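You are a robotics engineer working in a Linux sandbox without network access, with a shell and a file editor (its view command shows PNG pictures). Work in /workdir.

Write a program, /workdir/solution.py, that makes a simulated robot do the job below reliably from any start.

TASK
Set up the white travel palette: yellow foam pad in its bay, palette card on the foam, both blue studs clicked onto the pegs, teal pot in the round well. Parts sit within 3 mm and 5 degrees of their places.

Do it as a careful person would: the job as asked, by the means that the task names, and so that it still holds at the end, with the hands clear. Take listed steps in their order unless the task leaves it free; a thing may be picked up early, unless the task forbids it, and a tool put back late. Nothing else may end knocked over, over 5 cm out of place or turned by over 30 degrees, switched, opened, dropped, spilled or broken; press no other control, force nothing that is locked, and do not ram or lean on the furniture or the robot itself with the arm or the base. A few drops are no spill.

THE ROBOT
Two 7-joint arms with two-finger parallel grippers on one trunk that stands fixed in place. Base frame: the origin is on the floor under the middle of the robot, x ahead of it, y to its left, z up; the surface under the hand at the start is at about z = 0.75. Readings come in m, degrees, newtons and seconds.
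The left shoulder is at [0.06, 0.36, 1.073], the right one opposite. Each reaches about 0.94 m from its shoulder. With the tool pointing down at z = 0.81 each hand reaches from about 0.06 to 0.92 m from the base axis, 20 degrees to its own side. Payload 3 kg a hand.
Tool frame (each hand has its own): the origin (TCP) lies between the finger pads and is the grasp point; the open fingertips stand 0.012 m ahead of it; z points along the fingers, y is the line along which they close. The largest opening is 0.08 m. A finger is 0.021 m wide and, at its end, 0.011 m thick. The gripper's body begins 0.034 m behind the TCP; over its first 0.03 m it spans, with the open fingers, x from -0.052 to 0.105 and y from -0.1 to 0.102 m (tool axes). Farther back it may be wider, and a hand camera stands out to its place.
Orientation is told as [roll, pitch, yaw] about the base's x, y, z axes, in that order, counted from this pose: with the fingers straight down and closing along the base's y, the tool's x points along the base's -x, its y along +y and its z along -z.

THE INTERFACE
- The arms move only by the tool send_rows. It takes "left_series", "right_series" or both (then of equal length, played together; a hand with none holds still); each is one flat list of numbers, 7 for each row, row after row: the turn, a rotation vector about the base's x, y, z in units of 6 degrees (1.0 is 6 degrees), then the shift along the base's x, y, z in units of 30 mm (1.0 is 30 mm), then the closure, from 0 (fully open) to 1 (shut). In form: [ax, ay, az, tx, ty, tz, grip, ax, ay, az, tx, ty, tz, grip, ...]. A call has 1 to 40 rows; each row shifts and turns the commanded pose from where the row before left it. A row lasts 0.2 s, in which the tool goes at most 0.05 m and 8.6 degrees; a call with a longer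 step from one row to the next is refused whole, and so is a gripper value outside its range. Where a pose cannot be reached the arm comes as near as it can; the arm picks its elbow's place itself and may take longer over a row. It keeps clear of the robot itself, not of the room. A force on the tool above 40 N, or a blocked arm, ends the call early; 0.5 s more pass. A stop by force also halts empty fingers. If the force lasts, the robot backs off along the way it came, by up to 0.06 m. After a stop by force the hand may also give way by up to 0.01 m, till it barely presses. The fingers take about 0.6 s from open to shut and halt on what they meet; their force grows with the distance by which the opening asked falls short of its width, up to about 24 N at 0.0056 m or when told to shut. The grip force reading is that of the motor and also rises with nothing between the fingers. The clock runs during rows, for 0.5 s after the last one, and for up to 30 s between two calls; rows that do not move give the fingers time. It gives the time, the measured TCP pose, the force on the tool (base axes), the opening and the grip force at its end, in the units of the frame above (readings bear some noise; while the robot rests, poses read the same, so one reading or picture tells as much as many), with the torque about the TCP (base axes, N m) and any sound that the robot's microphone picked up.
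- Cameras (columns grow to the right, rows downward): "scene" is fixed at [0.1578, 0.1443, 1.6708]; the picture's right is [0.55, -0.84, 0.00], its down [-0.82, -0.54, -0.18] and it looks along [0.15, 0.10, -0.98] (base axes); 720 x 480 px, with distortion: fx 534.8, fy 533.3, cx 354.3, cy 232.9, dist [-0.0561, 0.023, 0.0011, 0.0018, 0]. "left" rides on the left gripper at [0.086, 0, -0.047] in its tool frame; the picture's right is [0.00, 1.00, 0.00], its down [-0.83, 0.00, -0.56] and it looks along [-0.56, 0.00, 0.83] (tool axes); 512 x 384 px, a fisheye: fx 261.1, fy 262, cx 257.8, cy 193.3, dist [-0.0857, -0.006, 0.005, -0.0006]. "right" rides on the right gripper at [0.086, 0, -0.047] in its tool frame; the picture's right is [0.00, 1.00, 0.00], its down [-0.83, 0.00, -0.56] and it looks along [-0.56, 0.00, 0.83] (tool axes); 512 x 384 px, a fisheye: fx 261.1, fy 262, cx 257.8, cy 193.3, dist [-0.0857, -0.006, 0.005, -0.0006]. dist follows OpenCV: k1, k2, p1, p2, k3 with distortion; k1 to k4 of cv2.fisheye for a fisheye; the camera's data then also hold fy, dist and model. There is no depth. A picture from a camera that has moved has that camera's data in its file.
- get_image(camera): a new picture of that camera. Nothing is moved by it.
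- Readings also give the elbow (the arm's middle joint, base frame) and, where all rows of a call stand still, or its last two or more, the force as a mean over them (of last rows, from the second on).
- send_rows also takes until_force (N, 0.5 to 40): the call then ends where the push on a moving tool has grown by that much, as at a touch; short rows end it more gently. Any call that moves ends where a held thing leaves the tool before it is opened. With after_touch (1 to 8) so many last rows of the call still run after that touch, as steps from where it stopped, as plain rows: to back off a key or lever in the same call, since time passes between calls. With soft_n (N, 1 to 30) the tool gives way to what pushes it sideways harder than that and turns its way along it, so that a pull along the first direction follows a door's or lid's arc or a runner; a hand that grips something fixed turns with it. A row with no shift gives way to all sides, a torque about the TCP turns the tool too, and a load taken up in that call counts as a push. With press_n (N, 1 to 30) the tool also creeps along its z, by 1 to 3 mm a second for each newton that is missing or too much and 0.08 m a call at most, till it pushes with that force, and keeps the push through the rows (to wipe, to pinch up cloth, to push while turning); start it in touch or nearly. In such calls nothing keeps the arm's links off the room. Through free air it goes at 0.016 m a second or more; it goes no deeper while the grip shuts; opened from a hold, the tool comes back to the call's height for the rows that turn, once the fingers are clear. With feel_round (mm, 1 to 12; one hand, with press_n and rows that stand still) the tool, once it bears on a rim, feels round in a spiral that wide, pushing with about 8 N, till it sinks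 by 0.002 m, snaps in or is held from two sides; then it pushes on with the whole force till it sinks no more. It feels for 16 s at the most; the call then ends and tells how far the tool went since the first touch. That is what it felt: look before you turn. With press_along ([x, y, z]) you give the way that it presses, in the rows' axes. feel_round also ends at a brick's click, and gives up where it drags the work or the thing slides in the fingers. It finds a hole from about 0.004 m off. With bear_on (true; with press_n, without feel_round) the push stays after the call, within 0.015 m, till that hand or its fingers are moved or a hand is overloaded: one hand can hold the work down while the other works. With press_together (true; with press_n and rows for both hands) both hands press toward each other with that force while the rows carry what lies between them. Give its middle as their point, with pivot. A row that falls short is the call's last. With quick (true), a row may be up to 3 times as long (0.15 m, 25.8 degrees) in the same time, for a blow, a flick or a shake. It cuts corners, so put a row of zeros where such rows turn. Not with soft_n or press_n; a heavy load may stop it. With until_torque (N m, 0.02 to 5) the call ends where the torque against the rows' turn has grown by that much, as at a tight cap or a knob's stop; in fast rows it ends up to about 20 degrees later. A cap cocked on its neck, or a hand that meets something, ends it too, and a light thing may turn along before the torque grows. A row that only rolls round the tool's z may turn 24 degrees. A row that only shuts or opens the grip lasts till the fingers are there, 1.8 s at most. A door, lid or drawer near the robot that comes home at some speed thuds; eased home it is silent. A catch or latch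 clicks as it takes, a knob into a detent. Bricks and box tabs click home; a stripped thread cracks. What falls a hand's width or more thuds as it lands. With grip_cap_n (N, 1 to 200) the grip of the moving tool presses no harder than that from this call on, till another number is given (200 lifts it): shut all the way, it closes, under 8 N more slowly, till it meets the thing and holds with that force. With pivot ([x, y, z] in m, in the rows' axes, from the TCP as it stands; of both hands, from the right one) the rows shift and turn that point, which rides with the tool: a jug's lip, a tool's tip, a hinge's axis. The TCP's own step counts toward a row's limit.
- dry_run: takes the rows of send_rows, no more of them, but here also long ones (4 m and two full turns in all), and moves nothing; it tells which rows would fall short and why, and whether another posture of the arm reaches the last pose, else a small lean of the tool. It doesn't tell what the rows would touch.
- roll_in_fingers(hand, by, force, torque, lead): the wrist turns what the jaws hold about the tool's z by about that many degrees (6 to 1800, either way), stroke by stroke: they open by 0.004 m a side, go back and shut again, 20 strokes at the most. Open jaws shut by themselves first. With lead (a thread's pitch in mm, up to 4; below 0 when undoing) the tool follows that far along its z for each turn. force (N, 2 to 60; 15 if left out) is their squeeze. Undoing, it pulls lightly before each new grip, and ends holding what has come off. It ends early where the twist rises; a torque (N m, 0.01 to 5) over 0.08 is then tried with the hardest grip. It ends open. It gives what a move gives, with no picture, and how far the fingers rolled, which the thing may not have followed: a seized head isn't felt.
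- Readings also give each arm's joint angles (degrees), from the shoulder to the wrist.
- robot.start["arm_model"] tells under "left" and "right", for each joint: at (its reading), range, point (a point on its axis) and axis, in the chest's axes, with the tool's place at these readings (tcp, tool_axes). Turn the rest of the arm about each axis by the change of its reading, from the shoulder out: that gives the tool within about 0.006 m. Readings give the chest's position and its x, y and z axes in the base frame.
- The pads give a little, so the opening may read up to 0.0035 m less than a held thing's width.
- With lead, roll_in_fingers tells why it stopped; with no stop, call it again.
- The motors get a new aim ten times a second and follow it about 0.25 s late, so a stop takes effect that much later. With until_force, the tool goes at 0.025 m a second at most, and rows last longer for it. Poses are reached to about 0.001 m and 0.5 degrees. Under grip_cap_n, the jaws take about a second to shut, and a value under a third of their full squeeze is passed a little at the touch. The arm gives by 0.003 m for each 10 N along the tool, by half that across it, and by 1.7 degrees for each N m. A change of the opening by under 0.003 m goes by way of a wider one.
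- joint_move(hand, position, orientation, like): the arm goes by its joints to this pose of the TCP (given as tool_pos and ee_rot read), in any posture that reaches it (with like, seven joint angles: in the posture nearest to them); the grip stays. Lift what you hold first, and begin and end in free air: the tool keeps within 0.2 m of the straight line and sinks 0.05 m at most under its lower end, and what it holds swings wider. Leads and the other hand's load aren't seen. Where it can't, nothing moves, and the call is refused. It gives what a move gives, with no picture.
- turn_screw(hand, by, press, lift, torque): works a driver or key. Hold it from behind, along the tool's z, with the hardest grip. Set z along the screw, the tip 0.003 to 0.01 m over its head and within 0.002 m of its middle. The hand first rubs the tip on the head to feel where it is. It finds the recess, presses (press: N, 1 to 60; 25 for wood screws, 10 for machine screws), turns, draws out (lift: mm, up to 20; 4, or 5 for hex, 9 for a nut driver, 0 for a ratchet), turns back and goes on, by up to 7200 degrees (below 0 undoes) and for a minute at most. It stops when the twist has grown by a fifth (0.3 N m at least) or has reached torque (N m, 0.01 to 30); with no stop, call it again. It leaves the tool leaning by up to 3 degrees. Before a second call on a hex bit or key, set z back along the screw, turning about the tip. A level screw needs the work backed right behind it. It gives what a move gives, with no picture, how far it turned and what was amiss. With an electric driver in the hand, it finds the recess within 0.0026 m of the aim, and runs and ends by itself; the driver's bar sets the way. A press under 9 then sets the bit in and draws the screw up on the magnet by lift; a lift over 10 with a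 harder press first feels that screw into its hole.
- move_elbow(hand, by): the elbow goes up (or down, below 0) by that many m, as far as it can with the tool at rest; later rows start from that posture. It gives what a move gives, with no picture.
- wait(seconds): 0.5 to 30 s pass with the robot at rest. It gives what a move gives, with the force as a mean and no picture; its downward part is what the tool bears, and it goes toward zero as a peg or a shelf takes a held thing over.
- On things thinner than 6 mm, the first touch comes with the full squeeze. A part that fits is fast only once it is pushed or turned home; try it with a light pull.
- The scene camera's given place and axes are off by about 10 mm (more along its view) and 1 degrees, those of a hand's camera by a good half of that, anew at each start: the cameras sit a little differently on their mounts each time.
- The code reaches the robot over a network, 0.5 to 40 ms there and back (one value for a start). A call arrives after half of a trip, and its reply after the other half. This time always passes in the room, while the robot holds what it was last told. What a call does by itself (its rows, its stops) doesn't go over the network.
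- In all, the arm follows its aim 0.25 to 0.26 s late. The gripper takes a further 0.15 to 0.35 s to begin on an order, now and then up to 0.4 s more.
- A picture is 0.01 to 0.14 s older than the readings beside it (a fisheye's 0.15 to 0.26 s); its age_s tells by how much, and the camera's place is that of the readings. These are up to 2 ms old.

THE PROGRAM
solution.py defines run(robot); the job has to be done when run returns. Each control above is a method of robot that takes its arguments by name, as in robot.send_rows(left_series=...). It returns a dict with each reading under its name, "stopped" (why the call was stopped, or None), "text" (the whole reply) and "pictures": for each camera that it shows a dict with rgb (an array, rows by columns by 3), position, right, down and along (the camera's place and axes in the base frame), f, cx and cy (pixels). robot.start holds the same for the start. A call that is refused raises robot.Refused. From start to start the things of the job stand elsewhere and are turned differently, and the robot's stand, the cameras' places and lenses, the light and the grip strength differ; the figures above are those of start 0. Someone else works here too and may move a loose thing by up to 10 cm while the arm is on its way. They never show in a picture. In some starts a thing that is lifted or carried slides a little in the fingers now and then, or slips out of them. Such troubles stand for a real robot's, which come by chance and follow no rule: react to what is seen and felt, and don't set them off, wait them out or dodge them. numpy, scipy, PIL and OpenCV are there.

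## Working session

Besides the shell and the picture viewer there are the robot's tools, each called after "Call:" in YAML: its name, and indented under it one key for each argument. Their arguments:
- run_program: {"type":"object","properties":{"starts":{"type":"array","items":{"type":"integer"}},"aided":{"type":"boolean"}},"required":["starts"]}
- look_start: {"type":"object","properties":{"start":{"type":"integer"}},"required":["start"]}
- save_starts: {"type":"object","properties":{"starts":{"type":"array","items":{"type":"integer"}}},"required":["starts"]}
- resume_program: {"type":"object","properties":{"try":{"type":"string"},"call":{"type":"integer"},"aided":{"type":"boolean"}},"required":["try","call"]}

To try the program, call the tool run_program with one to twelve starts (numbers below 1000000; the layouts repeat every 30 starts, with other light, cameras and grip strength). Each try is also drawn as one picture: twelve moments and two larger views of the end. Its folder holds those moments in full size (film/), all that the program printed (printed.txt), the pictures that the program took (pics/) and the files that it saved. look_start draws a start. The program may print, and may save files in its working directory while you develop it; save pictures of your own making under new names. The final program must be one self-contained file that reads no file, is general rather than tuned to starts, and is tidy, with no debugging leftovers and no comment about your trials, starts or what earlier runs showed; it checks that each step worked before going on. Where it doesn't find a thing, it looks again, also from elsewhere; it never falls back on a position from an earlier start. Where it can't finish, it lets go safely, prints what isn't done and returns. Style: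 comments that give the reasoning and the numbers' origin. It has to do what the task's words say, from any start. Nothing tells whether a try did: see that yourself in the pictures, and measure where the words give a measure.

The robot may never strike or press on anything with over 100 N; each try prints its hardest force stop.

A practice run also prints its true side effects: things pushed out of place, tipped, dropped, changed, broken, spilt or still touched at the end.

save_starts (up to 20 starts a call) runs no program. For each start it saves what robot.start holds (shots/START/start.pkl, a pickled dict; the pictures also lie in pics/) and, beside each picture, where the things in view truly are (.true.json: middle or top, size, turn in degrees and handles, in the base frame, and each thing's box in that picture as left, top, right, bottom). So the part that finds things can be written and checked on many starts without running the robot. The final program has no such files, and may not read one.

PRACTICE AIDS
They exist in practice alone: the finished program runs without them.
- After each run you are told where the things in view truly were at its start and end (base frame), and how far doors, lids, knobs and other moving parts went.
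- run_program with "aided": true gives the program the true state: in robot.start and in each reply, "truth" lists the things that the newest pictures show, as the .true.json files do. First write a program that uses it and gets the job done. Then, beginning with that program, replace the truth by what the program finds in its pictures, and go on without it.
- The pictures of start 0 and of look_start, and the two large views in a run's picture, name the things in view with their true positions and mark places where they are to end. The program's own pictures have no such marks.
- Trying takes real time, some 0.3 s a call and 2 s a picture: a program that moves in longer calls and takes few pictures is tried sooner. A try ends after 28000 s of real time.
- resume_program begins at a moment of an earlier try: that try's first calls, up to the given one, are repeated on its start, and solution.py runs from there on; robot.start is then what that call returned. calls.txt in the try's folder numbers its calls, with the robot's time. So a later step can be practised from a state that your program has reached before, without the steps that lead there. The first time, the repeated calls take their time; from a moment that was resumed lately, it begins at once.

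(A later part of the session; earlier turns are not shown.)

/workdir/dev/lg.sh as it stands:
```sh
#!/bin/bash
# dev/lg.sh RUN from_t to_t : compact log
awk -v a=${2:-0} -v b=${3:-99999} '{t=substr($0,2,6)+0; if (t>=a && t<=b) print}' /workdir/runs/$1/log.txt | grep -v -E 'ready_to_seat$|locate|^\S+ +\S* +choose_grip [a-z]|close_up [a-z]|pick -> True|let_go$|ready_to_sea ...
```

```bash
cd /workdir && cat src/40_grip.py src/50_job.py
```

```text
# ---------------------------------------------------------------- choosing a grip

def body_points():
    """The gripper's body in the tool frame: its face, the wall behind, the box on that wall,
    and the camera's lowest edges. They lie close enough for a peg not to slip between them."""
    wall, box = turn([0, 1, 0], 90), lattice(0.024, 0.04, 8 * MM)
    camera = [(x * MM, y * MM, z * MM) for x, z in ((80, -58), (99, -46), (118, -70)) for y in range(-20, 21, 8)]
    return np.vstack([lattice(0.06, 0.204, 8.5 * MM) - 0.034 * UP, lattice(0.016, 0.204, 8.5 * MM) @ wall - [0.03, 0, 0.05],
                      box - [0.04, 0, 0.04], box @ wall - [0.052, 0, 0.052], camera])


BODY = body_points()


def hand_points(opening, width):
    """The gripper's underside in the tool frame, with the fingers anywhere between the two gaps."""
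    across = np.linspace(-FINGER / 2, FINGER / 2, 5)
    profile = [(y, TIP) for y in np.linspace(width / 2 + 1.5 * MM, opening / 2 + 11 * MM, 6)]
    profile += [(opening / 2 + y * MM, z * MM) for y, z in ((15, 2), (20, -8), (26, -20))]
    return np.vstack([[(x, side * y, z) for x in across for side in (-1, 1) for y, z in profile], BODY])


# The bite is how far the fingertips reach below a part's top: (wanted, least) in mm. The foam
# and the stud stand out past the tips, to enter the bay and to go home on the peg first; the
# pot is held above the 8.5 mm that sink into the well.
BITE = {FOAM: (4.5, 2.5), CARD: (2.0, 0.45), STUD: (11.5, 6), POT: (16, 9)}
PAD = 17.5 * MM                         # the pads' length
# With the tips on the bench, the hand can pitch this far before its camera or its back touches.
PITCH = (-28, 44)


def pitch_of(up):
    """The hand's pitch, camera upward, at which this direction of the tool frame is vertical."""
    return np.degrees(np.arctan2(up[0], -up[2]))


def sheet_grips(thing):
    """Ways to pinch a sheet across its width: cost, TCP, tool axes, the direction in which the
    grip can be made shallower, its bite, and the most bite at which both edges are on the pads."""
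    kind = thing.kind
    for frame in (thing.R, thing.R @ turn(UP, 180)):
        level_roll = -np.degrees(np.arctan2(frame[2, 1], frame[2, 2]))
        level_pitch = np.degrees(np.arcsin(frame[2, 0]))
        for roll, pitch in product({level_roll, *range(-15, 16, 3)}, {level_pitch, *range(-35, 36, 5)}):
            rolled = frame @ turn([1, 0, 0], roll)
            R = rolled @ turn([0, 1, 0], pitch) @ DOWN
            spread = kind.width * abs(np.sin(np.radians(roll)))     # between the two edges, along the pads
            corner = FINGER / 2 * abs(np.sin(np.radians(pitch)))
            bite = BITE[kind][0] * MM
            p = thing.at(UP * kind.height) - rolled[:, 2] * (spread / 2 + bite - TIP * np.cos(np.radians(pitch)))
            most = PAD + corner - spread + (0.5 if kind is FOAM else -1.5) * MM
            for s in np.arange(-44, 45, 4) * MM if slope(R[:, 2]) < 37 else ():
                yield abs(s) / 0.03 + abs(roll) / 5 + abs(pitch) / 8, p + s * frame[:, 0], R, rolled[:, 2], bite + corner, most


def cup_grips(thing):
    """The same for a round part, pinched across its axis. One that has tumbled is best taken
    with the hand pitched toward its axis, so that pitching back stands it up."""
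    kind, axis = thing.kind, thing.R[:, 2]
    level = unit(np.cross(UP + [1e-6, 0, 0], axis))
    bite = BITE[kind][0] * MM
    # A part on its side touches the pads only along its middle, so the tips go deeper.
    beyond = bite - kind.height / 2 + 7 * MM * np.hypot(*axis[:2])
    for closing in (turn(axis, yaw) @ level for yaw in np.arange(0, 360, 7.5)):
        up = unit(UP - closing * closing[2])
        for pitch in range(PITCH[0], PITCH[1] + 1, 4) if abs(closing[2]) < 0.2 else ():
            R = turn(closing, pitch) @ np.c_[np.cross(up, closing), closing, -up]
            aslant = pitch_of(axis @ R)
            cost = abs(aslant) / 8 + abs(aslant - np.clip(aslant, *PITCH)) / 4 + abs(closing[2]) * 5
            for s in (0, -3 * MM, 3 * MM, -5 * MM, 5 * MM):
                yield cost + abs(s) / 0.004, thing.middle + R @ [s, 0, beyond - TIP], R, up, bite, bite + MM


def choose_grip(bench, thing, failed):
    """The best way to pinch the thing: (tool pose, opening), or None.

    Square grips at the middle come first. Where the fingers have no room for that or the arm
    no reach, the grip may move along the part, pitch about the closing line, or roll. Last
    come grips with too little bite: they miss a sheet half sunk in the bay, but push it in."""
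    kind = thing.kind
    best, best_cost = None, np.inf
    for base, p, R, up, bite, most in sorted(cup_grips(thing) if kind.is_round else sheet_grips(thing), key=lambda g: g[0]):
        if base >= best_cost:
            break
        for gap in (6 * MM, 3 * MM) if reachable(p, R, SWUNG) else ():
            opening = kind.width + 2 * gap
            hand = p + hand_points(opening, kind.width * (1 if kind.is_round else abs(R[:, 1] @ thing.R[:, 1]))) @ R.T
            way_in = np.vstack([hand - back * R[:, 2] for back in (0, 0.006, 0.014, 0.025)])
            lift = max(-bench.clearance(way_in, but=thing), 0) / up[2]
            tool = Thing(None, p + lift * up, R)
            cost = (base + 3 * lift / bite + 8 * (bite - lift < BITE[kind][1] * MM) + 0.5 * (gap < 4 * MM)
                    + slope(R[:, 2]) / 40 + awkwardness(tool))
            cost += sum(3 * ramp(np.linalg.norm(tool.p - f.p) / 0.012 + np.linalg.norm(R - f.R) / 0.3, 1.5, 0) for f in failed)
            if cost < best_cost and (3 if kind.is_round else -1.2) * MM < bite - lift < most:
                best, best_cost = (tool, opening), cost
    return best


def choose_drag(bench, thing):
    """How to draw a sheet to where the fingers have room beside it: the tool pose that presses
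    on it, and the stroke. The card follows only 0.6 of that, so the tips start at its trailing side."""
    kind = thing.kind
    level = Thing(kind, thing.p * FLAT + bench.level * UP, turn(UP, bearing(thing.R[:, 0])))
    square = bench.easiest(level.moved(HALF_TURN / 2))
    R = next((R for R in (leaning(thing.p, square, lean) for lean in (0, 10, 20)) if stretch(thing.p - 0.05 * R[:, 2], R) < 0.68),
             leaning(thing.p, square, 30))
    face, hand = lattice(kind.length, kind.width, 5 * MM), hand_points(0.02, 0.02)[:, None]
    room = level.at(np.vstack([face, lattice(0.04, kind.width + 0.04, 4 * MM)]))[:, None]
    flat = thing.middle[2] - bench.level < kind.height / 2 + 2 * MM

    def way(shift):
        start = np.clip(-shift @ thing.R, [-0.03, -0.012, 0], [0.03, 0.012, 0]) * flat
        press = Thing(None, thing.at(start + UP * kind.height) - TIP * R[:, 2], R)
        stroke = shift / (0.6 if kind is CARD else 0.9)
        in_the_way = np.mean([bench.clearance(thing.at(face)[:, None] + share * shift, thing, 0) < -1.5 * MM for share in np.linspace(0.1, 1, 7)])
        in_the_end = np.mean(bench.clearance(room + shift, thing) < -0.1 * MM)
        bumps = np.mean([bench.clearance(press.at(hand) + share * stroke, thing) < -5 * MM for share in (0, 0.5, 1)])
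        able = bench.amid(room[:, 0] + shift) and reachable(press.p + stroke, R)
        return 100 * in_the_way + 30 * in_the_end + 300 * bumps + 100 * (not able) + np.linalg.norm(shift) / 0.1, press, stroke

    # What a sheet is propped on may come along, and that must stay within 5 cm of its place.
    distances = (0.015, 0.03, 0.05, 0.08) if flat else (0.015,)
    return min((way(distance * along(yaw)) for distance in distances for yaw in range(0, 360, 15)), key=lambda w: w[0])[1:]


def awkwardness(tool):
    """A cost for poses near the ends of the elbow's and the last joint's ranges."""
    reach = stretch(tool.p, tool.R)
    return abs(twist(tool.p, tool.R) + 45) / 400 + ramp(reach, 0.69, 0.706) + 3 * ramp(reach, 0.24, SWUNG)


# ---------------------------------------------------------------- the job

SQUEEZE = {FOAM: 12, CARD: 10, STUD: 200, POT: 18}      # N; the stud must stand the push onto its peg
# How far a part may have slid or turned in the fingers, as a freedom for the fit.
# One picture cannot tell a small part's shift from its distance, and it is its weight that makes it slide.
IN_HAND = {FOAM: (8, 1, 3, 4, 6, 1), CARD: (8, 1, 3, 4, 6, 1), STUD: (0, 0, 5, 0, 0, 0), POT: (0, 0, 5, 0, 0, 0)}
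# How far the fingertips may reach below a part's underside (mm) when it is seated. They stay on
# the rim: a sheet falls the rest of the way, and lands true only from close above.
OVERHANG = {FOAM: 3, CARD: 3, STUD: -0.5, POT: -10}


class Job:
    def __init__(self, robot):
        self.arm = Arm(robot)
        self.eye = Eye(robot, self.arm)
        self.bench = Bench(self.arm, self.eye)
        self.failed = []                # tool poses of grips that came to nothing
        self.doubted = np.zeros(3)      # where the palette was when it last seemed to have moved

    @property
    def tool(self):
        return Thing(None, self.arm.p, self.arm.R)

    def missing(self):
        return [name for name in SEATS if name not in self.bench.seated]

    def loose_parts(self):
        """Those known that would do for the next step, the nearest first."""
        return sorted(self.bench.parts(SEATS[self.missing()[0]][0]), key=lambda t: radius(t.p))

    def work(self):
        """Always do the first step that the palette shows to be open, so whatever goes wrong
        on the way is met by looking again."""
        self.bench.calibrate()
        for _ in range(30):
            if not self.missing():
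                return
            try:
                self.advance(self.missing()[0])
            except Lost:
                self.let_go()
                self.search()
        raise Stuck("too many tries")

    def search(self):
        """Look at everything anew; while the next part does not show, also from other places."""
        for ahead in (0.1, 0.2, 0.0):
            close = self.bench.inspect()
            self.bench.survey(self.bench.overview(ahead), close)
            if not self.missing() or self.loose_parts():
                return
        raise Stuck("the next part is not to be found")

    def advance(self, name):
        """Pick up the part for that seat and put it there, or down again for a better grip."""
        if not self.loose_parts():
            raise Lost
        thing = self.bench.close_up(self.loose_parts()[0])
        grip = choose_grip(self.bench, thing, self.failed)
        misses = sum(np.linalg.norm(f.p - thing.p) < 0.07 for f in self.failed)
        if not thing.kind.is_round and (grip is None or misses > 3):
            self.failed.clear()
            self.drag(thing)
            raise Lost
        if grip is None:
            raise Stuck(f"there is no way to grip the {thing.kind.name}")
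        self.pick(thing, *grip)
        if not self.ready_to_seat() or (thing.kind.is_round and thing.tilt > 12):
            self.set_down()
        elif self.seat(name):
            self.bench.inspect()
        else:
            self.set_down()
            raise Lost

    def pick(self, thing, grip, opening):
        """Pinch the thing and lift it."""
        arm, kind = self.arm, thing.kind
        tried = any(np.linalg.norm(f.p - grip.p) < 0.02 for f in self.failed)
        self.failed.append(grip)
        arm.jaws(opening)
        if not arm.travel(*held_off(grip.at(-0.025 * UP), grip.R, min(stretch(grip.p, grip.R), BENT))):
            raise Lost
        # It may have been moved while the arm was on its way. This one picture can err, so it
        # does not speak twice against the same place.
        again = fit(thing, [self.eye.look()], (4, 4, 0, 0, 0, 0 if kind.is_round else 3), (10, 6, 3, 3), self.bench.screens(thing))
        plain = thing.tilt < 25 and (kind is not CARD or self.bench.palette.top(thing.p) < 0)
        if plain and not tried and (again.match < 0.4 or np.linalg.norm(again.p - thing.p) > 4 * MM):
            raise Lost
        self.pinch(thing, grip, opening)
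        arm.held = thing.inside(self.tool)
        middle = arm.held.middle * [1, 0, 1]                # the fingers centre it
        if kind.is_round:                                   # and square it
            arm.held.R = turn([0, -1, 0], pitch_of(arm.held.R[:, 2])) @ DOWN
        arm.held.p += middle - arm.held.middle
        self.bench.things.remove(thing)
        self.check_hold()
        arm.rise(0.018, step=0.008)
        self.measure(self.look(), IN_HAND[kind])
        self.failed.clear()

    def pinch(self, thing, grip, opening):
        """Close the fingers on the thing. Now and then a tip rides over the card's thin edge,
        so they first go just 4 mm past its width: if they get there, it has not been swept
        aside and they can try again. A leaning card is better swept off its prop."""
        arm, kind = self.arm, thing.kind
        wary = kind is CARD and abs(grip.R[:, 1] @ thing.R[:, 2]) < np.sin(np.radians(6))
        for _ in range(4):
            self.reach_down(thing, grip, opening)
            caught = not wary or (arm.jaws(kind.width - 4 * MM, grip_cap_n=SQUEEZE[kind]) and arm.width > kind.width - 1.5 * MM)
            if caught and arm.jaws(0, grip_cap_n=SQUEEZE[kind]):
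                return
            arm.jaws(opening)
            arm.move(arm.aim_p - 5 * MM * arm.aim_R[:, 2])
        raise Lost

    def reach_down(self, thing, grip, opening):
        """Bring the open fingers down beside the thing, by touch, in case they land on something."""
        arm, kind = self.arm, thing.kind
        near = grip.at(-(BITE[kind][0] + 2.5) * MM * UP)
        if arm.touch(near - arm.p) or not arm.settle(near, grip.R, 0.8 * MM):
            raise Lost
        # The card is 0.6 mm thin; where it lies on something, the tips have to rest on that too.
        if kind is CARD and self.bench.clearance(grip.at(hand_points(opening, kind.width)), but=thing) < 0.5 * MM:
            arm.touch(grip.at(2.5 * MM * UP) - arm.p, step=1.5 * MM)
        elif not arm.touch(grip.p - arm.p):
            arm.settle(grip.p, grip.R, 0.7 * MM)
        if grip.local(arm.p)[2] < -2.5 * MM:
            raise Lost

    def drag(self, thing):
        """Where a sheet cannot be pinched as it lies, press two fingertips on it and draw it into the open."""
        arm = self.arm
        press, stroke = choose_drag(self.bench, thing)
        arm.jaws(0.02)
        if arm.travel(press.at(-0.025 * UP), press.R) and arm.touch(press.p - arm.p - 0.01 * UP):
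            arm.move(arm.aim_p + stroke, step=4 * MM, press_n=3)
            arm.aim_p = arm.p

    def check_hold(self):
        """The opening reads up to 3.5 mm under a held thing's width, less still if it is held aslant."""
        width = self.arm.held.kind.width * abs(self.arm.held.R[1, 1])
        if not width - 5 * MM < self.arm.width < self.arm.held.kind.width + 3 * MM:
            raise Lost

    def look(self):
        self.check_hold()
        return self.eye.look()

    def measure(self, view, freedom):
        """See how the part sits in the fingers. Where it was gripped is known better than one
        picture tells (0.5 mm and 2 degrees for a sheet, twice that for a small part), so only
        a clear change counts."""
        part, view.load = view.load, None
        slides = (0, 7 * MM, 14 * MM) if part.kind.is_round else (0,)
        found = max((fit(Thing(part.kind, part.p - slide * UP, part.R), [view], freedom) for slide in slides), key=lambda t: t.match)
        if found.match > {CARD: 0.15, POT: 0.3}.get(part.kind, 0.5):
            pinch = part.local(view.tool.p) * [1, 0, 0] + UP * part.kind.height / 2
            shift = part.local(found.at(pinch)) - pinch
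            twist = Rot.from_matrix(part.R.T @ found.R).as_rotvec()
            doubt = 2 if part.kind.is_round else 1
            shift *= abs(shift) > doubt * np.array([0.9, 0.9, 1.2]) * MM
            R = part.R @ Rot.from_rotvec(twist * (abs(twist) > doubt * np.radians(2.5))).as_matrix()
            part = Thing(part.kind, part.at(pinch + shift) - R @ pinch, R)
        self.arm.held, view.load = part.inside(view.tool), part

    def tool_for(self, goal):
        """The tool pose that puts the held part at the goal, but with the closing line level,
        so that neither finger touches down early, and pitched no more than the hand can."""
        held = self.arm.held
        pitch = np.clip(pitch_of(held.R[:, 2]), *PITCH)
        R = upright(bearing((goal.R @ held.R.T)[:, 1]) - 90) @ turn([0, 1, 0], pitch)
        return Thing(None, goal.middle - R @ held.middle, R)

    def underside(self):
        """Points on the held part and under the hand, in the tool frame."""
        kind = self.arm.held.kind
        face = np.vstack([lattice(kind.length, kind.width, 5 * MM), kind.outline[0]])
        face = face[kind.covers(face[:, 0], face[:, 1], MM)]
        return np.vstack([self.arm.held.at(np.vstack([face, face + UP * kind.height])), hand_points(kind.width, kind.width)])

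    def ready_to_seat(self):
        """Whether the part is held square enough, and close enough to the tips."""
        held = self.arm.held
        overhang = -held.local(hand_points(held.kind.width, held.kind.width))[:, 2].min()
        return overhang < OVERHANG[held.kind] * MM and abs(held.R[1, 2]) < np.sin(np.radians(4))

    def best_way(self, goal):
        """Of the turns that leave the goal the same, the one that suits the arm and has room;
        with its cost, which is over 5 if none does."""
        def cost(turned):
            tool = self.tool_for(turned)
            hand = tool.at(hand_points(goal.kind.width + 8 * MM, goal.kind.width))
            hand[:, 2] += max(self.bench.level - hand[:, 2].min(), 0)
            room = self.bench.clearance(hand) if goal.kind.is_round else 1
            swing = abs(yaw_and_lean(tool.p, tool.R)[0] - yaw_and_lean(self.arm.p, self.arm.R)[0])
            return 10 * (not reachable(tool.p, tool.R, 0.2)) + awkwardness(tool) + 6 * ramp(room, MM, -MM) + swing / 600

        ways = [Thing(goal.kind, goal.p, goal.R @ turn(UP, yaw)) for yaw in range(0, 360, 15 if goal.kind.is_round else 180)]
        return min(((way, cost(way)) for way in ways), key=lambda pair: pair[1])

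    def carry(self, tool):
        """Take the part over to above that tool pose: low, and round the things on the bench
        rather than over them, so that it comes to no harm if it slips out."""
        arm, bench, load = self.arm, self.bench, self.underside()

        def heights(via):
            """For each pose on the way, the lowest at which the TCP could pass there."""
            way = [(arm.p, arm.R)] + arm.route(via + [(tool.p, tool.R)], 0.015)
            return -bench.clearance(np.array([p * FLAT + load @ R.T for p, R in way]), margin=8 * MM)

        floor = bench.level - (load @ tool.R.T)[:, 2].min()
        direct = arm.path(tool.p, tool.R, 0.015)
        aside = unit(np.cross(UP, tool.p - arm.p))
        detours = [(p + shift * aside, R) for p, R in direct[2:-2:len(direct) // 4 + 1] for shift in np.arange(-0.12, 0.13, 0.04)]
        vias = [[]] + [[(p, R)] for p, R in detours if reachable(p, R, 0.24, 0.69) and bench.amid(p)]
        via = min(vias, key=lambda via: np.sum(1 + ((heights(via) - floor) / 0.01) ** 2))
        # The pot is the tallest loose thing, and someone may have put it in the way.
        least = floor + (STUD if arm.held.kind is POT else POT).height + 6 * MM
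        height = max(heights(via).max() + 9 * MM, least, tool.p[2] + 0.012)
        arm.travel(tool.p * FLAT + height * UP, tool.R, height, 0.03, via)
        self.check_hold()

    def set_down(self):
        """Lay the part on a bare place of the bench, or failing that, on what is under it.
        A round part that is put down aslant tips onto its nearest face."""
        arm, bench = self.arm, self.bench
        spots = (spot for spot, cost in map(self.best_way, bench.free_spots(arm.held.kind)) if cost < 5)
        for spot in islice(spots, 2):
            self.carry(self.tool_for(spot))
            self.measure(self.look(), IN_HAND[spot.kind])
            if self.lower() < 4 * MM:
                break
            bench.bare &= spot.top(GRID, 0.02) < 0          # something may have been put there
        else:
            self.lower()
        self.check_hold()
        bench.things.append(arm.held.carried_by(self.tool))
        self.let_go()

    def lower(self):
        """Lower the part till it touches; gives how far above the bench that was."""
        def gap():
            return self.tool.at(self.underside())[:, 2].min() - self.bench.level

        self.arm.touch(-(gap() + 4 * MM) * UP)
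        return gap()

    def hover(self, seat):
        """Bring the held part over its seat and see whether it has slid; False if the palette
        seems to have been moved. If it was doubted before at this very place, it has not."""
        kind, palette = seat.kind, self.bench.palette
        # The card stops short, so that its end shows against the foam rather than the white rim.
        self.carry(self.tool_for(seat).moved([-8 * MM * (kind is CARD), 0, 0, 0, 0, 0]))
        view = self.look()
        self.measure(view, (8, 0, 0, 0, 0, 0) if kind is CARD else IN_HAND[kind])
        if self.bench.palette_stays(view) or np.linalg.norm(palette.p - self.doubted) < 3 * MM:
            return True
        self.doubted = palette.p
        return False

    def seat(self, name):
        """Put the held part in its place in the palette and let go; False if it is still held."""
        kind, place = SEATS[name]
        seat, _ = self.best_way(Thing(kind, place).carried_by(self.bench.palette))
        if not self.hover(seat):
            return False
        # A stud finds its peg from about 1 mm off, and most doubt lies along the tool's x.
        # The first miss may also come from a part that has slid, which the next picture shows.
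        for offset in ((0, 0), (0, 0), (1, 0), (-1, 0), (0, 1), (0, -1), (2, 0), (-2, 0)):
            tool = self.tool_for(seat)
            tool.p += 1.4 * MM * (tool.R[:, :2] @ offset) * FLAT
            if self.push_in(tool) if kind.is_round else self.lay_in(tool):
                self.bench.things.append(self.arm.held.carried_by(self.tool))
                self.let_go()
                return True
            self.arm.rise(6 * MM)
            self.measure(self.look(), IN_HAND[kind])
        return False

    def lay_in(self, tool):
        """The bay is only 2.4 mm wider than the foam, and the arm wanders by 1 mm on its way down,
        so the last correction comes at the very place of letting go."""
        tips = tool.at(hand_points(self.arm.held.kind.width, self.arm.held.kind.width))[:, 2].min()
        rim = self.bench.palette.at(UP * PALETTE.height)[2]
        goal = tool.p + max(rim + 1.2 * MM - tips, MM) * UP
        self.arm.touch(goal + 4 * MM * UP - self.arm.p)
        self.arm.settle(goal + 4 * MM * UP, tool.R, 0.8 * MM)
        self.arm.touch(goal - self.arm.p)
        self.arm.settle(goal, tool.R, 0.4 * MM)
        self.check_hold()
        return True

    def push_in(self, tool):
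        """Line a round part up over its peg or well and lower it; True if it went home.
        One that stands on the peg's top or the well's rim is 8 mm too high."""
        arm, kind = self.arm, self.arm.held.kind
        above = tool.p + 10.5 * MM * UP
        arm.touch(above - arm.p)
        arm.settle(above, tool.R, 0.4 * MM)
        self.check_hold()
        arm.sounds.clear()
        # The stud snaps home at 4 N and slides in the fingers at 21 N.
        for force in (3,) if kind is POT else (8, 15):
            arm.touch((tool.p[2] - 7 * MM - arm.p[2]) * UP, force, step=1.5 * MM)
            self.check_hold()
            if "snap" in " ".join(arm.sounds):
                return True
            if arm.p[2] > tool.p[2] + 4.5 * MM:
                return False
        return True

    def let_go(self):
        """Open a little, so as not to sweep anything aside, draw back, and open fully."""
        arm = self.arm
        if self.arm.held:
            arm.jaws(self.arm.held.kind.width + 8 * MM)
            self.arm.held = None
        arm.move(*held_off(arm.aim_p - 0.03 * arm.aim_R[:, 2], arm.aim_R, stretch(arm.aim_p, arm.aim_R) - 3 * MM), step=0.012)
        arm.closure = 0.0
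        arm.move(*held_off(arm.aim_p * FLAT + max(arm.aim_p[2], CRUISE) * UP, arm.aim_R, BENT))


def run(robot):
    park_right_arm(robot)
    job = Job(robot)
    try:
        job.work()
    except (Stuck, Lost, robot.Refused) as trouble:
        if job.arm.held:
            job.lower()
        job.let_go()
        print(f"Not done: {', '.join(job.missing())} ({trouble}).")
```

```bash
cd /workdir && cat dev/log.py; cat dev/off.py; cat dev/s1.py; cat dev/a3.py
```

```text
# ======== dev logging ========
import pickle as _pk, time as _tm, traceback as _tb
np.set_printoptions(suppress=True,linewidth=200,precision=2)
_L=open('log.txt','w'); _S=dict(views=[],truth=[],t=0,depth=0,tag='')
def _log(*a): print(f"[{_S['t']:6.1f}]"+"  "*_S['depth'],*a,file=_L,flush=True)
_NM={'palette':'travel palette','foam pad':'yellow foam pad','card':'palette card','stud':'blue press stud','pot':'teal water pot','pad rest':'pad rest','lid':'palette lid','cutting mat':'work mat'}
def _d(t):
    if t is None or isinstance(t,(bool,np.bool_,str)): return str(t)
    if isinstance(t,(tuple,list)): return '('+', '.join(_d(a) for a in t)+')'
    if isinstance(t,Kind): return t.name
    if not isinstance(t,Thing):
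        try: return str(np.round(t*1000,1)) if np.ndim(t)<2 else ''
        except Exception: return '?'
    if t.kind is None: return f"tool{(t.p*1000).round(1)} yaw {yaw_and_lean(t.p,t.R)[0]:.0f} lean {slope(t.R[:,2]):.1f} st {stretch(t.p,t.R):.3f}"
    s=f"{t.kind.name}{(t.p*1000).round(1)} y{bearing(t.R[:,0]):.1f} p{np.degrees(np.arcsin(t.R[2,0])):.1f} r{np.degrees(np.arcsin(t.R[2,1])):.1f}{' FLIPPED' if t.tilt>90 else ''} m{t.match:.2f}"
    c=[a for a in _S['truth'] if a['name']==_NM.get(t.kind.name)]
    if c:
        a=min(c,key=lambda a:np.linalg.norm(t.middle-a['centre'])); s+=f" ERR{((t.middle-a['centre'])*1000).round(1)} {0 if t.kind.is_round else wrap(bearing(t.R[:,0])-a['yaw'],90):.1f}"
    return s
def _wrap(cls,name,after=None,quiet=False):
    f=getattr(cls,name) if cls else globals()[name]
    def g(*a,**k):
        if not quiet: _log(name,*[_d(x) for x in a if not isinstance(x,(Job,Bench,Arm,list,View))])
        _S['depth']+=1; old=_S['tag']; _S['tag']=name
        try: r=f(*a,**k)
        except Exception as e:
            if not hasattr(e,'told'): e.told=1; _log('!!',type(e).__name__,'in',name,e)
            raise
        finally: _S['depth']-=1; _S['tag']=old
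        if after: after(r,*a)
        elif r is not None: _log(name,'->',_d(r))
        return r
    if cls: setattr(cls,name,g)
    else: globals()[name]=g
_read=Arm.read
def _rd(self,reply):
    _read(self,reply); _S['t']=reply.get('time_s',0)
    if 'out of reach' in reply['text']: _log('SHORT',[l for l in reply['text'].split('\n') if 'out of reach' in l][0][60:170],(self.p*1000).round(1),'st',round(stretch(self.p,self.R),3),reply['left_joint angles'])
    if reply['stopped'] or reply.get('heard'): _log('*',str(reply['stopped'])[:70],reply.get('heard',''),(self.p*1000).round(1),self.force,'w',round(self.width*1000,1))
Arm.read=_rd
def _look(self):
    r=self.robot.get_image(camera='left'); v=View(self,r['pictures']['left']['rgb']); _S['truth']=r.get('truth',[])
    _S['views'].append(dict(tag=_S['tag'],pic=r['pictures']['left'],p=self.arm.p,R=self.arm.R,width=self.arm.width,held=self.arm.held and (self.arm.held.kind.name,self.arm.held.p,self.arm.held.R),truth=_S['truth'],mount=(self.mount.p,self.mount.R),cast=self.cast))
    if _S['tag']!='views': _log('picture',len(_S['views'])-1)
    return v
Eye.look=_look
_fit=fit
def fit(*a,**k):
    r=_fit(*a,**k)
    if _S['tag'] in ('inspect','pick','seat','measure','calibrate','orient_palette','drag') and (r.match>.15 or _S['tag']!='inspect'): _log('fit',_d(r))
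    return r
_wrap(Bench,'views',lambda r,*a:_log('pictures',len(_S['views'])-len(r),'..',len(_S['views'])-1),True)
_wrap(Bench,'calibrate',lambda r,b:_log('level',round(b.level*1000,2),'mount',b.eye.mount.p*1000,'cast',b.eye.cast))
_wrap(Bench,'survey',lambda r,b,*a:[_log('  ',_d(t)) for t in b.things])
_wrap(Bench,'inspect',lambda r,b:_log('seated',{k[:14]:((v.p-SEATS[k][1])*1000).round(1).tolist() for k,v in b.seated.items()}))
for n in ('find_palette','close_up','orient_palette','feel','palette_stays'): _wrap(Bench,n)
_wrap(Job,'measure',lambda r,j,*a:_log('held',(j.arm.held.p*1000).round(1),np.degrees(np.arcsin(j.arm.held.R[:2,2])).round(1),'w',round(j.arm.width*1000,1)),True)
_wrap(Arm,'settle',lambda r,a,p,R,*x:_log('settle',r,(a.p*1000).round(1),((a.p-p)*1000).round(1),Rot.from_matrix(a.R@R.T).as_rotvec(degrees=True)),True)
_wrap(Arm,'jaws',lambda r,a,w,*x:_log('jaws',round(w*1000,1),'->',round(a.width*1000,1),'at',(a.p*1000).round(1),a.force),True)
for n in [n for n in vars(Job) if not n.startswith('_') and n not in ('tool','missing','check_hold','look','measure','tool_for','underside','best_way','work','loose_parts')]: _wrap(Job,n)
_wrap(None,'choose_grip'); _wrap(None,'choose_drag')
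_re=Arm.right_elbow
def _relb(s):
    if abs(s.swing)>60: _log('ELBOW',s.swing)
    _re(s)
Arm.right_elbow=_relb
_trv=Arm.travel
def _travel(s,p,R,height=CRUISE,step=.045,via=()):
    if _S['tag']=='carry': _log('height',round(height*1000),'via',[(q[:2]*1000).round() for q,_ in via])
    return _trv(s,p,R,height,step,via)
Arm.travel=_travel
# checkpoints for resume_program
import os as _os, json as _js
_adv=Job.advance
def _enc(t): return None if t is None else (t.kind.name if t.kind else None,t.p,t.R,t.match)
_K={k.name:k for k in (PALETTE,FOAM,CARD,STUD,POT,REST,LID,MAT)}
def _dec(e): return None if e is None else Thing(_K.get(e[0]),e[1],e[2],e[3])
def _advance(self,name):
    b=self.bench; n=_S['calls']; _S.setdefault('names',[]).append(name)
    if _S['names'].count(name)>_S.get('most',8): raise Stuck('dev guard')
    _log('=== checkpoint call',n)
    _pk.dump(dict(eye={k:v for k,v in vars(self.eye).items() if k in('focal','centre','lens','cast')},mount=_enc(self.eye.mount),level=b.level,palette=_enc(b.palette),things=[_enc(t) for t in b.things],seated={k:_enc(v) for k,v in b.seated.items()},bare=b.bare,relief=b.relief,aim=(self.arm.aim_p,self.arm.aim_R),calls=n,pics=_S['start_pics']),open(f'ck{n}.pkl','wb'))
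    return _adv(self,name)
Job.advance=_advance
_S['calls']=0
class _Count:
    def __init__(s,r): s.__dict__['r']=r
    def __getattr__(s,k):
        v=getattr(s.r,k)
        if k in('start','Refused'): return v
        def f(*a,**kw):
            _S['calls']+=1; return v(*a,**kw)
        return f
def _resume(robot):
    c=_pk.load(open(open('/workdir/dev/resume.txt').read().strip(),'rb'))
    _S['calls']=c['calls']; _S['start_pics']=c['pics']
    robot.start['pictures']=c['pics']
    def cal(b):
        vars(b.eye).update(c['eye']); b.eye.mount=_dec(c['mount']); b.level=c['level']; b.palette=_dec(c['palette']); b.things=[_dec(t) for t in c['things']]
        b.seated={k:_dec(v) for k,v in c['seated'].items()}; b.bare=c['bare']; b.relief=c['relief']
        if np.linalg.norm(c['aim'][0]-b.arm.p)<.004: b.arm.aim_p,b.arm.aim_R=c['aim']
    Bench.calibrate=cal; globals()['park_right_arm']=lambda r:None
_run=run
def run(robot):
    t0=_tm.time(); robot=_Count(robot)
    if robot.start['time_s']>1: _resume(robot)
    else: _S['start_pics']={'left':{k:v for k,v in robot.start['pictures']['left'].items() if k!='rgb'}}
    try: (globals().get('experiment') or _run)(robot)
    except BaseException:
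        _tb.print_exc(file=_L); _L.flush(); print(_tb.format_exc()[-300:])
    finally:
        _pk.dump(dict(views=_S['views']),open('data.pkl','wb')); print('pictures',len(_S['views']),'robot s',_S['t'],'real s',round(_tm.time()-t0))
# offline harness
import sys,glob,pickle,types,time,numpy as np,cv2
np.set_printoptions(suppress=True,linewidth=200,precision=2)
for f in sorted(glob.glob('/workdir/src/*.py')): exec(compile(open(f).read(),f,'exec'))
FILES=sorted(glob.glob('/workdir/runs/01[01]_start*/data.pkl'))
def load(f):
    D=pickle.load(open(f,'rb')); v0=D['views'][0]
    arm=types.SimpleNamespace(p=v0['p'],R=v0['R'],width=.08,held=None)
    eye=Eye(types.SimpleNamespace(start={'pictures':{'left':v0['pic']}}),arm)
    V=[]
    for v in D['views']:
        arm.p,arm.R=v['p'],v['R']; w=View(eye,v['pic']['rgb']); w.tag=v['tag']; V.append(w)
    return eye,V,D['seen'],int(f.split('start')[1].split('/')[0])
def draw(view,things,box=None,zoom=1):
    im=cv2.resize(view.rgb.astype(np.uint8),None,fx=zoom,fy=zoom,interpolation=cv2.INTER_CUBIC)
    for t in things:
        for _,pts,*_ in t.kind.edges(t.local(view.place)):
            for u in view.project(t.at(pts)): cv2.circle(im,tuple(int(round(a)) for a in (u+.5)*zoom-.5),1,(255,0,0),-1)
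    if box is not None:
        c=((view.project(things[0].middle)+.5)*zoom).astype(int); im=cv2.getRectSubPix(im,(box,box) if np.isscalar(box) else box,tuple(map(float,c)))
    return im
def show(ims,cols,out='/workdir/dev/v.png'):
    ims=list(ims)
    while len(ims)%cols: ims.append(ims[0]*0)
    cv2.imwrite(out,np.vstack([np.hstack(ims[i:i+cols]) for i in range(0,len(ims),cols)])[...,::-1])
def calibrated(f):
    eye,V,seen,n=load(f); t=seen['travel palette']
    pal=Thing(PALETTE,[t['centre'][0]+.003,t['centre'][1]-.002,.75],turn(UP,t['yaw']+1))
    pal=fit(pal,V[2:6],(20,20,0,0,0,10),(24,24,12,6,3),mount_freedom=(8,8,8,1,1,1))
    pal=fit(pal,V[1:],(20,20,0,0,0,10),(6,3,3),mount_freedom=(8,8,8,1,1,1))
    eye.balance(V[2:6],pal.at(oblong(.26,.13,40)[0]))
    for v in V: v.layers={}
    return eye,V,seen,n,pal
def ortho(v,c,yaw,z,w,h,res):
    u,t=np.meshgrid(np.arange(-w/2,w/2,res),-np.arange(-h/2,h/2,res))
    X=np.stack([u,t,0*u],-1)@turn(UP,yaw).T+[c[0],c[1],z]
    px=v.project(X).astype(np.float32)
    return cv2.remap(v.rgb,px[...,0],px[...,1],cv2.INTER_CUBIC).clip(0,255).astype(np.uint8)

NAMES={'palette':['travel palette'],'foam pad':['yellow foam pad'],'card':['palette card'],'stud':['stud0','stud1'],'pot':['teal water pot'],'pad rest':['pad rest'],'lid':['palette lid'],'cutting mat':['work mat']}
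def err(t,seen):
    c=[seen[k] for k in NAMES[t.kind.name] if k in seen]
    if not c: return np.full(3,999.),0,0
    tr=min(c,key=lambda a:np.linalg.norm(np.array(a['centre'])-t.middle))
    return (t.middle-tr['centre'])*1000, 0 if t.kind.is_round else wrap(bearing(t.R[:,0])-tr['yaw']-(90 if t.kind is REST else 0),180), tr['tilt']

def loadrun(run):
    D=pickle.load(open(f'/workdir/runs/{run}/data.pkl','rb'))['views']; v0=D[0]
    arm=types.SimpleNamespace(p=v0['p'],R=v0['R'],width=.08,held=None)
    eye=Eye(types.SimpleNamespace(start={'pictures':{'left':v0['pic']}}),arm)
    eye.mount=Thing(None,*D[-1]['mount']); eye.cast=D[-1]['cast']; V=[]
    for v in D:
        h=v.get('held'); arm.held=h and Thing({k.name:k for k in (FOAM,CARD,STUD,POT)}[h[0]],h[1],h[2])
        arm.p,arm.R,arm.width=v['p'],v['R'],v['width']; w=View(eye,v['pic']['rgb']); w.tag=v['tag']; w.truth=v['truth']; V.append(w)
    return V
TN={PALETTE:'travel palette',FOAM:'yellow foam pad',CARD:'palette card',STUD:'blue press stud',POT:'teal water pot',REST:'pad rest',LID:'palette lid'}
def true(view,kind,near=None):
    c=[a for a in view.truth if a['name']==TN[kind]]
    if not c: return None
    a=min(c,key=lambda a:np.linalg.norm(np.array(a['centre'])-(view.tool.p if near is None else near)))
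    p=np.array(a['centre'])-UP*kind.height/2
    if kind is PALETTE: p[2]=.75
    return Thing(kind,p,turn(UP,a['yaw']))
exec(open('/workdir/dev/off.py').read())
import os
def mk(V,i,seated=()):
    arm=types.SimpleNamespace(); b=Bench(arm,V[0].eye); b.palette=true(V[i],PALETTE)
    for n in seated: b.seated[n]=Thing(*SEATS[n])
    return b
def rep(b,truth):
    o=[]
    for t in b.things:
        if t.kind is MAT: continue
        c=[a for v in truth for a in v.truth if a['name']==TN[t.kind]]
        a=min(c,key=lambda a:np.linalg.norm(t.middle-a['centre'])) if c else None
        e=(t.middle-a['centre'])*1000 if a else np.full(3,999.)
        o.append(f"{t.kind.name[:4]} m{t.match:.2f} e{np.linalg.norm(e):.1f}"+(f" t{slope(t.R[:,2]):.0f}/{a['tilt']}" if a and (slope(t.R[:,2])>5 or a['tilt']) else ''))
    return ' | '.join(o)
if __name__=='__main__':
  for run in sys.argv[1:]:
    V=loadrun(run)
    tags=[v.tag for v in V]; n=tags.index('pick') if 'pick' in tags else len(V)
    b=mk(V,2); t0=time.time(); k=n-3-6 if len(sys.argv)>0 else 5
    b.survey(V[5:11],V[1:5]); print(run,round(time.time()-t0,1),rep(b,V[5:11]))
exec(open('/workdir/dev/off.py').read())
import os
for d in sorted(glob.glob('/workdir/runs/01[5-9]_start*'))+sorted(glob.glob('/workdir/runs/021*')):
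    run=os.path.basename(d)
    D=pickle.load(open(d+'/data.pkl','rb'))['views']; v0=D[0]
    arm=types.SimpleNamespace(p=v0['p'],R=v0['R'],width=.08,held=None)
    eye=Eye(types.SimpleNamespace(start={'pictures':{'left':v0['pic']}}),arm); v=View(eye,v0['pic']['rgb']); v.truth=v0['truth']
    shares=np.fmax(*(plan([v],c,.75+PALETTE.height) for c in ('white','yellow')))
    t=true(v,PALETTE); o=[]
    for g in candidates(PALETTE,shares,.75):
        f=fit(g,[v],(15,15,15,0,0,8)); o.append(f"{'TRUE' if t and np.linalg.norm(f.p-t.p)<.03 else ''} m{f.match:.2f} e{f.evidence/74:.2f} z{(f.p[2]-.75)*1000:.0f}")
    print(run,t and t.p[:2].round(2),' | '.join(o))
```

```bash
cd /workdir && for r in 026_start149 026_start160 026_start162; do echo == $r; dev/lg.sh $r | head -70; done
```

```text
== 026_start149
[0.0] calibrate
[0.0] find_palette
[5.9] pictures 0 .. 0
[9.7] pictures 1 .. 1
[9.7] find_palette -> palette[341.6 304.3 750. ] y76.7 m0.00 ERR[-7.4 1.3 -3.8] -0.3
[25.9] pictures 2 .. 5
[25.9] fit palette[349.3 302.9 750. ] y77.0 m1.00 ERR[0.3 -0.1 -3.8] -0.0
[42.7] pictures 6 .. 11
[42.7] fit palette[349.3 302.8 750. ] y77.0 m0.97 ERR[0.3 -0.2 -3.8] -0.0
[42.7] orient_palette
[42.7] fit well[367. 379.7 764.5] y0.0 m0.79
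[42.7] fit well[331.2 226.1 764.5] y0.0 m0.06
[42.7] survey
[42.7] foam pad[397.7 636.5 759.5] y167.4 p-9.5 r0.6 m1.00 ERR[0.3 -0.3 0.5] 0.4
[42.7] card[535.5 429.1 758.9] y16.0 p8.2 r-2.3 m1.00 ERR[0.4 -0.9 0.2] -0.0
[42.7] stud[381.5 443. 749.9] y-0.1 p0.9 r7.0 m0.87 ERR[-0.6 0.1 -0.1] 0.0
[42.7] pot[455.3 296.1 749.9] y-0.0 p1.0 r2.4 m0.77 ERR[0. -0.5 -0.1] 0.0
[42.7] pad rest[400.1 542.1 750. ] y-0.1 m0.88
[42.7] lid[657.1 515.5 750. ] y92.9 m0.67
[42.7] cutting mat[640. 165. 750.] y91.9 m0.69 ERR[-5. 5. 0.5] 1.9
[42.7] feel [415. 245. 750.] 
[77.8] * touch [415.8 247.3 791.7] [-1.8 0.3 5.7] w 24.3
[80.7] feel -> 29.7
[80.7] fit palette[352.6 299.4 779.7] y76.7 m0.25 ERR[3.6 -3.6 25.9] -0.3
[80.7] level 779.7 mount [67.82 1.85 -39.32] cast [-0.13 0.17]
[80.7] === checkpoint call 30
[80.7] advance foam pad in its bay
[92.3] pictures 12 .. 14
[92.3] !! Lost in close_up 
[94.6] search
[105.2] pictures 15 .. 17
[105.2] fit palette[350.2 297.5 779.7] y76.8 m0.21 ERR[1.2 -5.5 25.9] -0.2
[105.2] find_palette [352.6 299.4 779.7]
[107.9] pictures 18 .. 18
[112.7] pictures 19 .. 19
[117.2] pictures 20 .. 20
[117.2] !! Stuck in find_palette the palette is not to be seen
== 026_start160
[0.0] calibrate
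[0.0] find_palette
[4.7] pictures 0 .. 0
[4.7] find_palette -> palette[591.6 182. 750. ] y89.4 m0.00 ERR[-3.4 -9. -3.8] 0.4
[19.5] pictures 1 .. 4
[19.5] fit palette[581.6 186.1 750. ] y89.6 m0.57 ERR[31.6 85.1 -3.8] -8.4
[36.4] pictures 5 .. 10
[36.4] fit palette[581.6 186.1 750. ] y89.8 m0.30 ERR[31.6 85.1 -3.8] -8.2
[36.4] find_palette
[39.0] pictures 11 .. 11
[39.0] find_palette -> palette[545.9 95.1 750. ] y97.8 m0.00 ERR[-4.1 -5.9 -3.8] -0.2
[53.4] pictures 12 .. 15
[53.4] fit palette[550.4 101.3 750. ] y97.6 m1.00 ERR[0.4 0.3 -3.8] -0.4
[53.4] ELBOW 64.9
[78.4] pictures 16 .. 21
[78.4] fit palette[550.5 101.4 750. ] y97.8 m0.99 ERR[0.5 0.4 -3.8] -0.2
[78.4] orient_palette
[78.4] fit well[539.8 179.2 764.5] y0.0 m0.02
[78.4] fit well[561.3 23. 764.5] y0.0 m0.86
[78.4] survey
[78.4] card[825.5 326.9 765.8] y15.5 p10.5 r-2.9 m0.98 ERR[17.5 107.9 7.1] 22.5
[78.4] stud[743.3 118.2 749.7] y0.0 p1.6 r-1.1 m0.94 ERR[0.1 -0.7 -0.3] 0.0
[78.4] stud[579.6 462.6 748.9] y0.1 p-3.0 r3.8 m0.86 ERR[-0.1 0.2 -1.1] 0.0
[78.4] pot[683. 133.9 749.3] y0.0 p-0.5 r2.4 m0.74 ERR[-0.9 0.3 -0.7] 0.0
[78.4] pad rest[649.7 392. 750. ] y0.1 m0.83
[78.4] lid[929.4 370.3 750. ] y92.2 m0.66
[78.4] cutting mat[885. 15. 750.] y88.9 m0.66 ERR[-10. 5. 0.5] -1.1
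[78.4] feel [625. 95. 750.] 
[94.0] * touch [624.9 94.3 761.8] [0. 0.4 -0.3] w 23.3
[96.7] feel -> -0.2
[96.7] fit palette[550.5 101.4 749.8] y-82.2 m0.99 ERR[0.5 0.4 -4. ] -0.2
[96.7] level 749.8 mount [88. 0.39 -56.66] cast [-0.07 0.1 ]
[96.7] === checkpoint call 52
[96.7] advance foam pad in its bay
[96.7] !! Lost in advance 
[99.2] search
[108.0] pictures 22 .. 24
[108.0] fit palette[550.2 101.3 749.8] y-82.0 m0.92 ERR[0.2 0.3 -4. ] -0.0
[108.0] seated {}
[124.4] pictures 25 .. 30
[124.4] survey
[124.4] card[807.7 218.8 758.4] y173.1 p-8.2 r-0.9 m0.98 ERR[-0.4 -0.2 -0.3] 0.1
[124.4] stud[742.9 118.4 749.6] y-0.0 p-0.5 r-1.2 m0.96 ERR[-0. -0.5 -0.4] 0.0
[124.4] stud[580. 463.3 748.9] y0.1 p-1.8 r6.3 m0.84 ERR[0.2 0.5 -1.1] 0.0
[124.4] pot[682.7 133.1 749.3] y0.0 p-1.0 r0.7 m0.73 ERR[-1. -0. -0.7] 0.0
[124.4] pad rest[650.2 392.3 749.8] y0.0 m0.82
[124.4] lid[929.4 370.2 749.8] y92.1 m0.65
[124.4] cutting mat[885. 15. 749.8] y88.9 m0.66 ERR[-10. 5. 0.3] -1.1
[142.8] pictures 31 .. 33
[142.8] fit palette[550.2 101.4 749.8] y-82.0 m0.91 ERR[0.2 0.4 -4. ] -0.0
[142.8] seated {}
[159.4] pictures 34 .. 39
[159.4] survey
[159.4] card[825.2 326.9 765.4] y15.5 p10.2 r-1.8 m0.98 ERR[17.1 107.9 6.7] 22.5
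[159.4] stud[578.1 463.3 748.2] y0.1 p-4.3 r3.2 m0.83 ERR[-1.4 0.9 -1.9] 0.0
[159.4] stud[743. 117.7 749.7] y0.0 p0.3 r-3.0 m0.80 ERR[-0.1 -0.9 -0.4] 0.0
[159.4] pot[686. 137.4 749.3] y-0.5 p5.5 r10.1 m0.80 ERR[0.5 1.7 -1. ] 0.0
[159.4] pad rest[650.1 392.7 749.8] y179.7 m0.65
[159.4] lid[931.6 370.3 749.8] y91.7 m0.65
[159.4] cutting mat[890. 15. 749.8] y88.9 m0.77 ERR[-5. 5. 0.3] -1.1
[178.9] pictures 40 .. 42
[178.9] fit palette[550.4 101.5 749.8] y-82.2 m0.78 ERR[0.4 0.5 -4. ] -0.2
[178.9] seated {}
[195.1] pictures 43 .. 48
[195.1] survey
[195.1] card[807.7 218.4 758.6] y172.9 p-8.6 r-1.1 m0.99 ERR[-0.3 -0.6 -0.1] -0.1
[195.1] stud[743.6 117.8 749.5] y0.1 p3.2 r-1.8 m0.96 ERR[0.2 -1. -0.5] 0.0
[195.1] stud[579.7 461.4 750.7] y-0.0 p-2.0 r-0.8 m0.89 ERR[-0. -0.5 0.7] 0.0
[195.1] pot[679. 132.9 749.4] y0.0 p-8.3 r0.1 m0.85 ERR[-2.8 -0.1 -0.8] 0.0
[195.1] pad rest[649.7 392.2 749.8] y-0.0 m0.92
== 026_start162
[0.0] calibrate
[0.0] find_palette
[5.1] pictures 0 .. 0
[8.8] pictures 1 .. 1
[13.1] pictures 2 .. 2
[13.1] find_palette -> palette[644.7 170. 750. ] y81.5 m0.00 ERR[3.7 3. -3.8] -0.5
[28.4] pictures 3 .. 6
[28.4] fit palette[640.9 167.2 750. ] y81.5 m0.99 ERR[-0.1 0.2 -3.8] -0.5
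[45.4] pictures 7 .. 12
[45.4] fit palette[641. 167.2 750. ] y81.9 m0.97 ERR[-0. 0.2 -3.8] -0.1
[45.4] orient_palette
[45.4] fit well[652.3 245.3 764.5] y0.0 m0.84
[45.4] fit well[629.8 89.3 764.5] y0.0 m0.00
[45.4] survey
[45.4] card[841.1 285.1 761.4] y2.7 p11.1 r-1.4 m0.90 ERR[0. 0.1 0.7] -0.3
[45.4] stud[777.9 134.5 750.2] y-0.0 p-3.2 r-0.5 m0.87 ERR[-0.7 0.5 0.2] 0.0
[45.4] stud[672.5 305.4 750.1] y-0.0 p0.0 r1.5 m0.83 ERR[-0.5 0.2 0.1] 0.0
[45.4] pot[774.4 52.6 749.5] y0.0 p-0.4 r7.7 m0.85 ERR[-0.5 1.5 -0.7] 0.0
[45.4] pad rest[699.9 392.2 750. ] y-0.0 m0.63
[45.4] lid[951.3 376.1 750. ] y89.7 m0.63
[45.4] cutting mat[940. 15. 750.] y91.9 m0.63 ERR[-5. 5. 0.5] 1.9
[45.4] feel [715. 170. 750.] 
[62.7] * touch [714.1 169.4 762. ] [-0.4 0.6 0. ] w 23.3
[65.6] feel -> 0.0
[65.6] fit palette[641. 167.2 750. ] y81.9 m0.97 ERR[-0. 0.2 -3.8] -0.1
[65.6] level 750.0 mount [88.67 -2.02 -54.31] cast [-0.09 0.1 ]
[65.6] === checkpoint call 32
[65.6] advance foam pad in its bay
[65.6] !! Lost in advance 
[68.3] search
[77.8] pictures 13 .. 15
[77.8] fit palette[641. 167. 750.] y81.8 m1.00 ERR[-0. 0. -3.8] -0.2
[77.8] seated {}
[94.2] pictures 16 .. 21
[94.2] survey
[94.2] card[841.2 285. 760.8] y2.7 p11.2 r-0.8 m0.92 ERR[0.1 -0. 0.1] -0.3
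[94.2] stud[672. 305.2 749.1] y0.0 p-0.7 r2.2 m0.85 ERR[-0.9 -0. -0.9] 0.0
[94.2] stud[778.3 133.6 749.7] y-0.0 p-0.2 r-2.4 m0.83 ERR[-0.7 -0.1 -0.3] 0.0
[94.2] pot[774.7 52.1 749.5] y-0.0 p0.3 r7.6 m0.86 ERR[-0.4 1.1 -0.7] 0.0
[94.2] pad rest[699.7 392.1 750. ] y-0.1 m0.74
[94.2] lid[951.1 376. 750. ] y89.8 m0.65
[94.2] cutting mat[940. 15. 750.] y91.9 m0.63 ERR[-5. 5. 0.5] 1.9
[111.0] pictures 22 .. 24
[111.0] fit palette[640.9 166.9 750. ] y81.9 m1.00 ERR[-0.1 -0.1 -3.8] -0.1
[111.0] seated {}
[127.9] pictures 25 .. 30
[127.9] survey
[127.9] card[841.3 285.2 762. ] y2.8 p10.7 r-1.1 m0.90 ERR[0.3 0.3 1.3] -0.2
[127.9] stud[672.7 305.8 751. ] y0.1 p-3.7 r2.8 m0.88 ERR[0.1 0.5 0.9] 0.0
[127.9] stud[779. 134.5 750.5] y0.0 p1.0 r-0.7 m0.81 ERR[-0.1 0.6 0.5] 0.0
[127.9] pot[776.5 50.7 750.2] y-0.1 p3.3 r3.2 m0.85 ERR[0.7 0.9 0.2] 0.0
[127.9] lid[951.9 376.6 750. ] y90.0 m0.75
[127.9] cutting mat[940. 15. 750.] y91.9 m0.78 ERR[-5. 5. 0.5] 1.9
[146.6] pictures 31 .. 33
[146.6] fit palette[640.8 166.9 750. ] y81.9 m1.00 ERR[-0.2 -0.1 -3.8] -0.1
[146.6] seated {}
[146.6] ELBOW 61.9
[171.3] pictures 34 .. 39
[171.3] survey
[171.3] card[818.6 228.2 762.2] y84.6 p2.1 r-11.5 m0.90 ERR[-22.5 -56.8 1.5] -8.4
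[171.3] stud[672.5 304.8 750. ] y0.0 p0.2 r-0.2 m0.92 ERR[-0.5 -0.2 0. ] 0.0
[171.3] stud[778.7 133. 750.4] y0.1 p0.8 r-7.2 m0.90 ERR[-0.4 -0.2 0.3] 0.0
[171.3] pot[771.6 51.9 749.9] y0.4 p-6.5 r7.0 m0.86 ERR[-1.7 1.1 -0.3] 0.0
[171.3] pad rest[699.9 392. 750. ] y-0.0 m0.82
[171.3] lid[948.5 375.9 750. ] y90.1 m0.76
[171.3] cutting mat[935. 10. 750.] y88.9 m0.41 ERR[-10. 0. 0.5] -1.1
[171.3] !! Stuck in search the next part is not to be found
```

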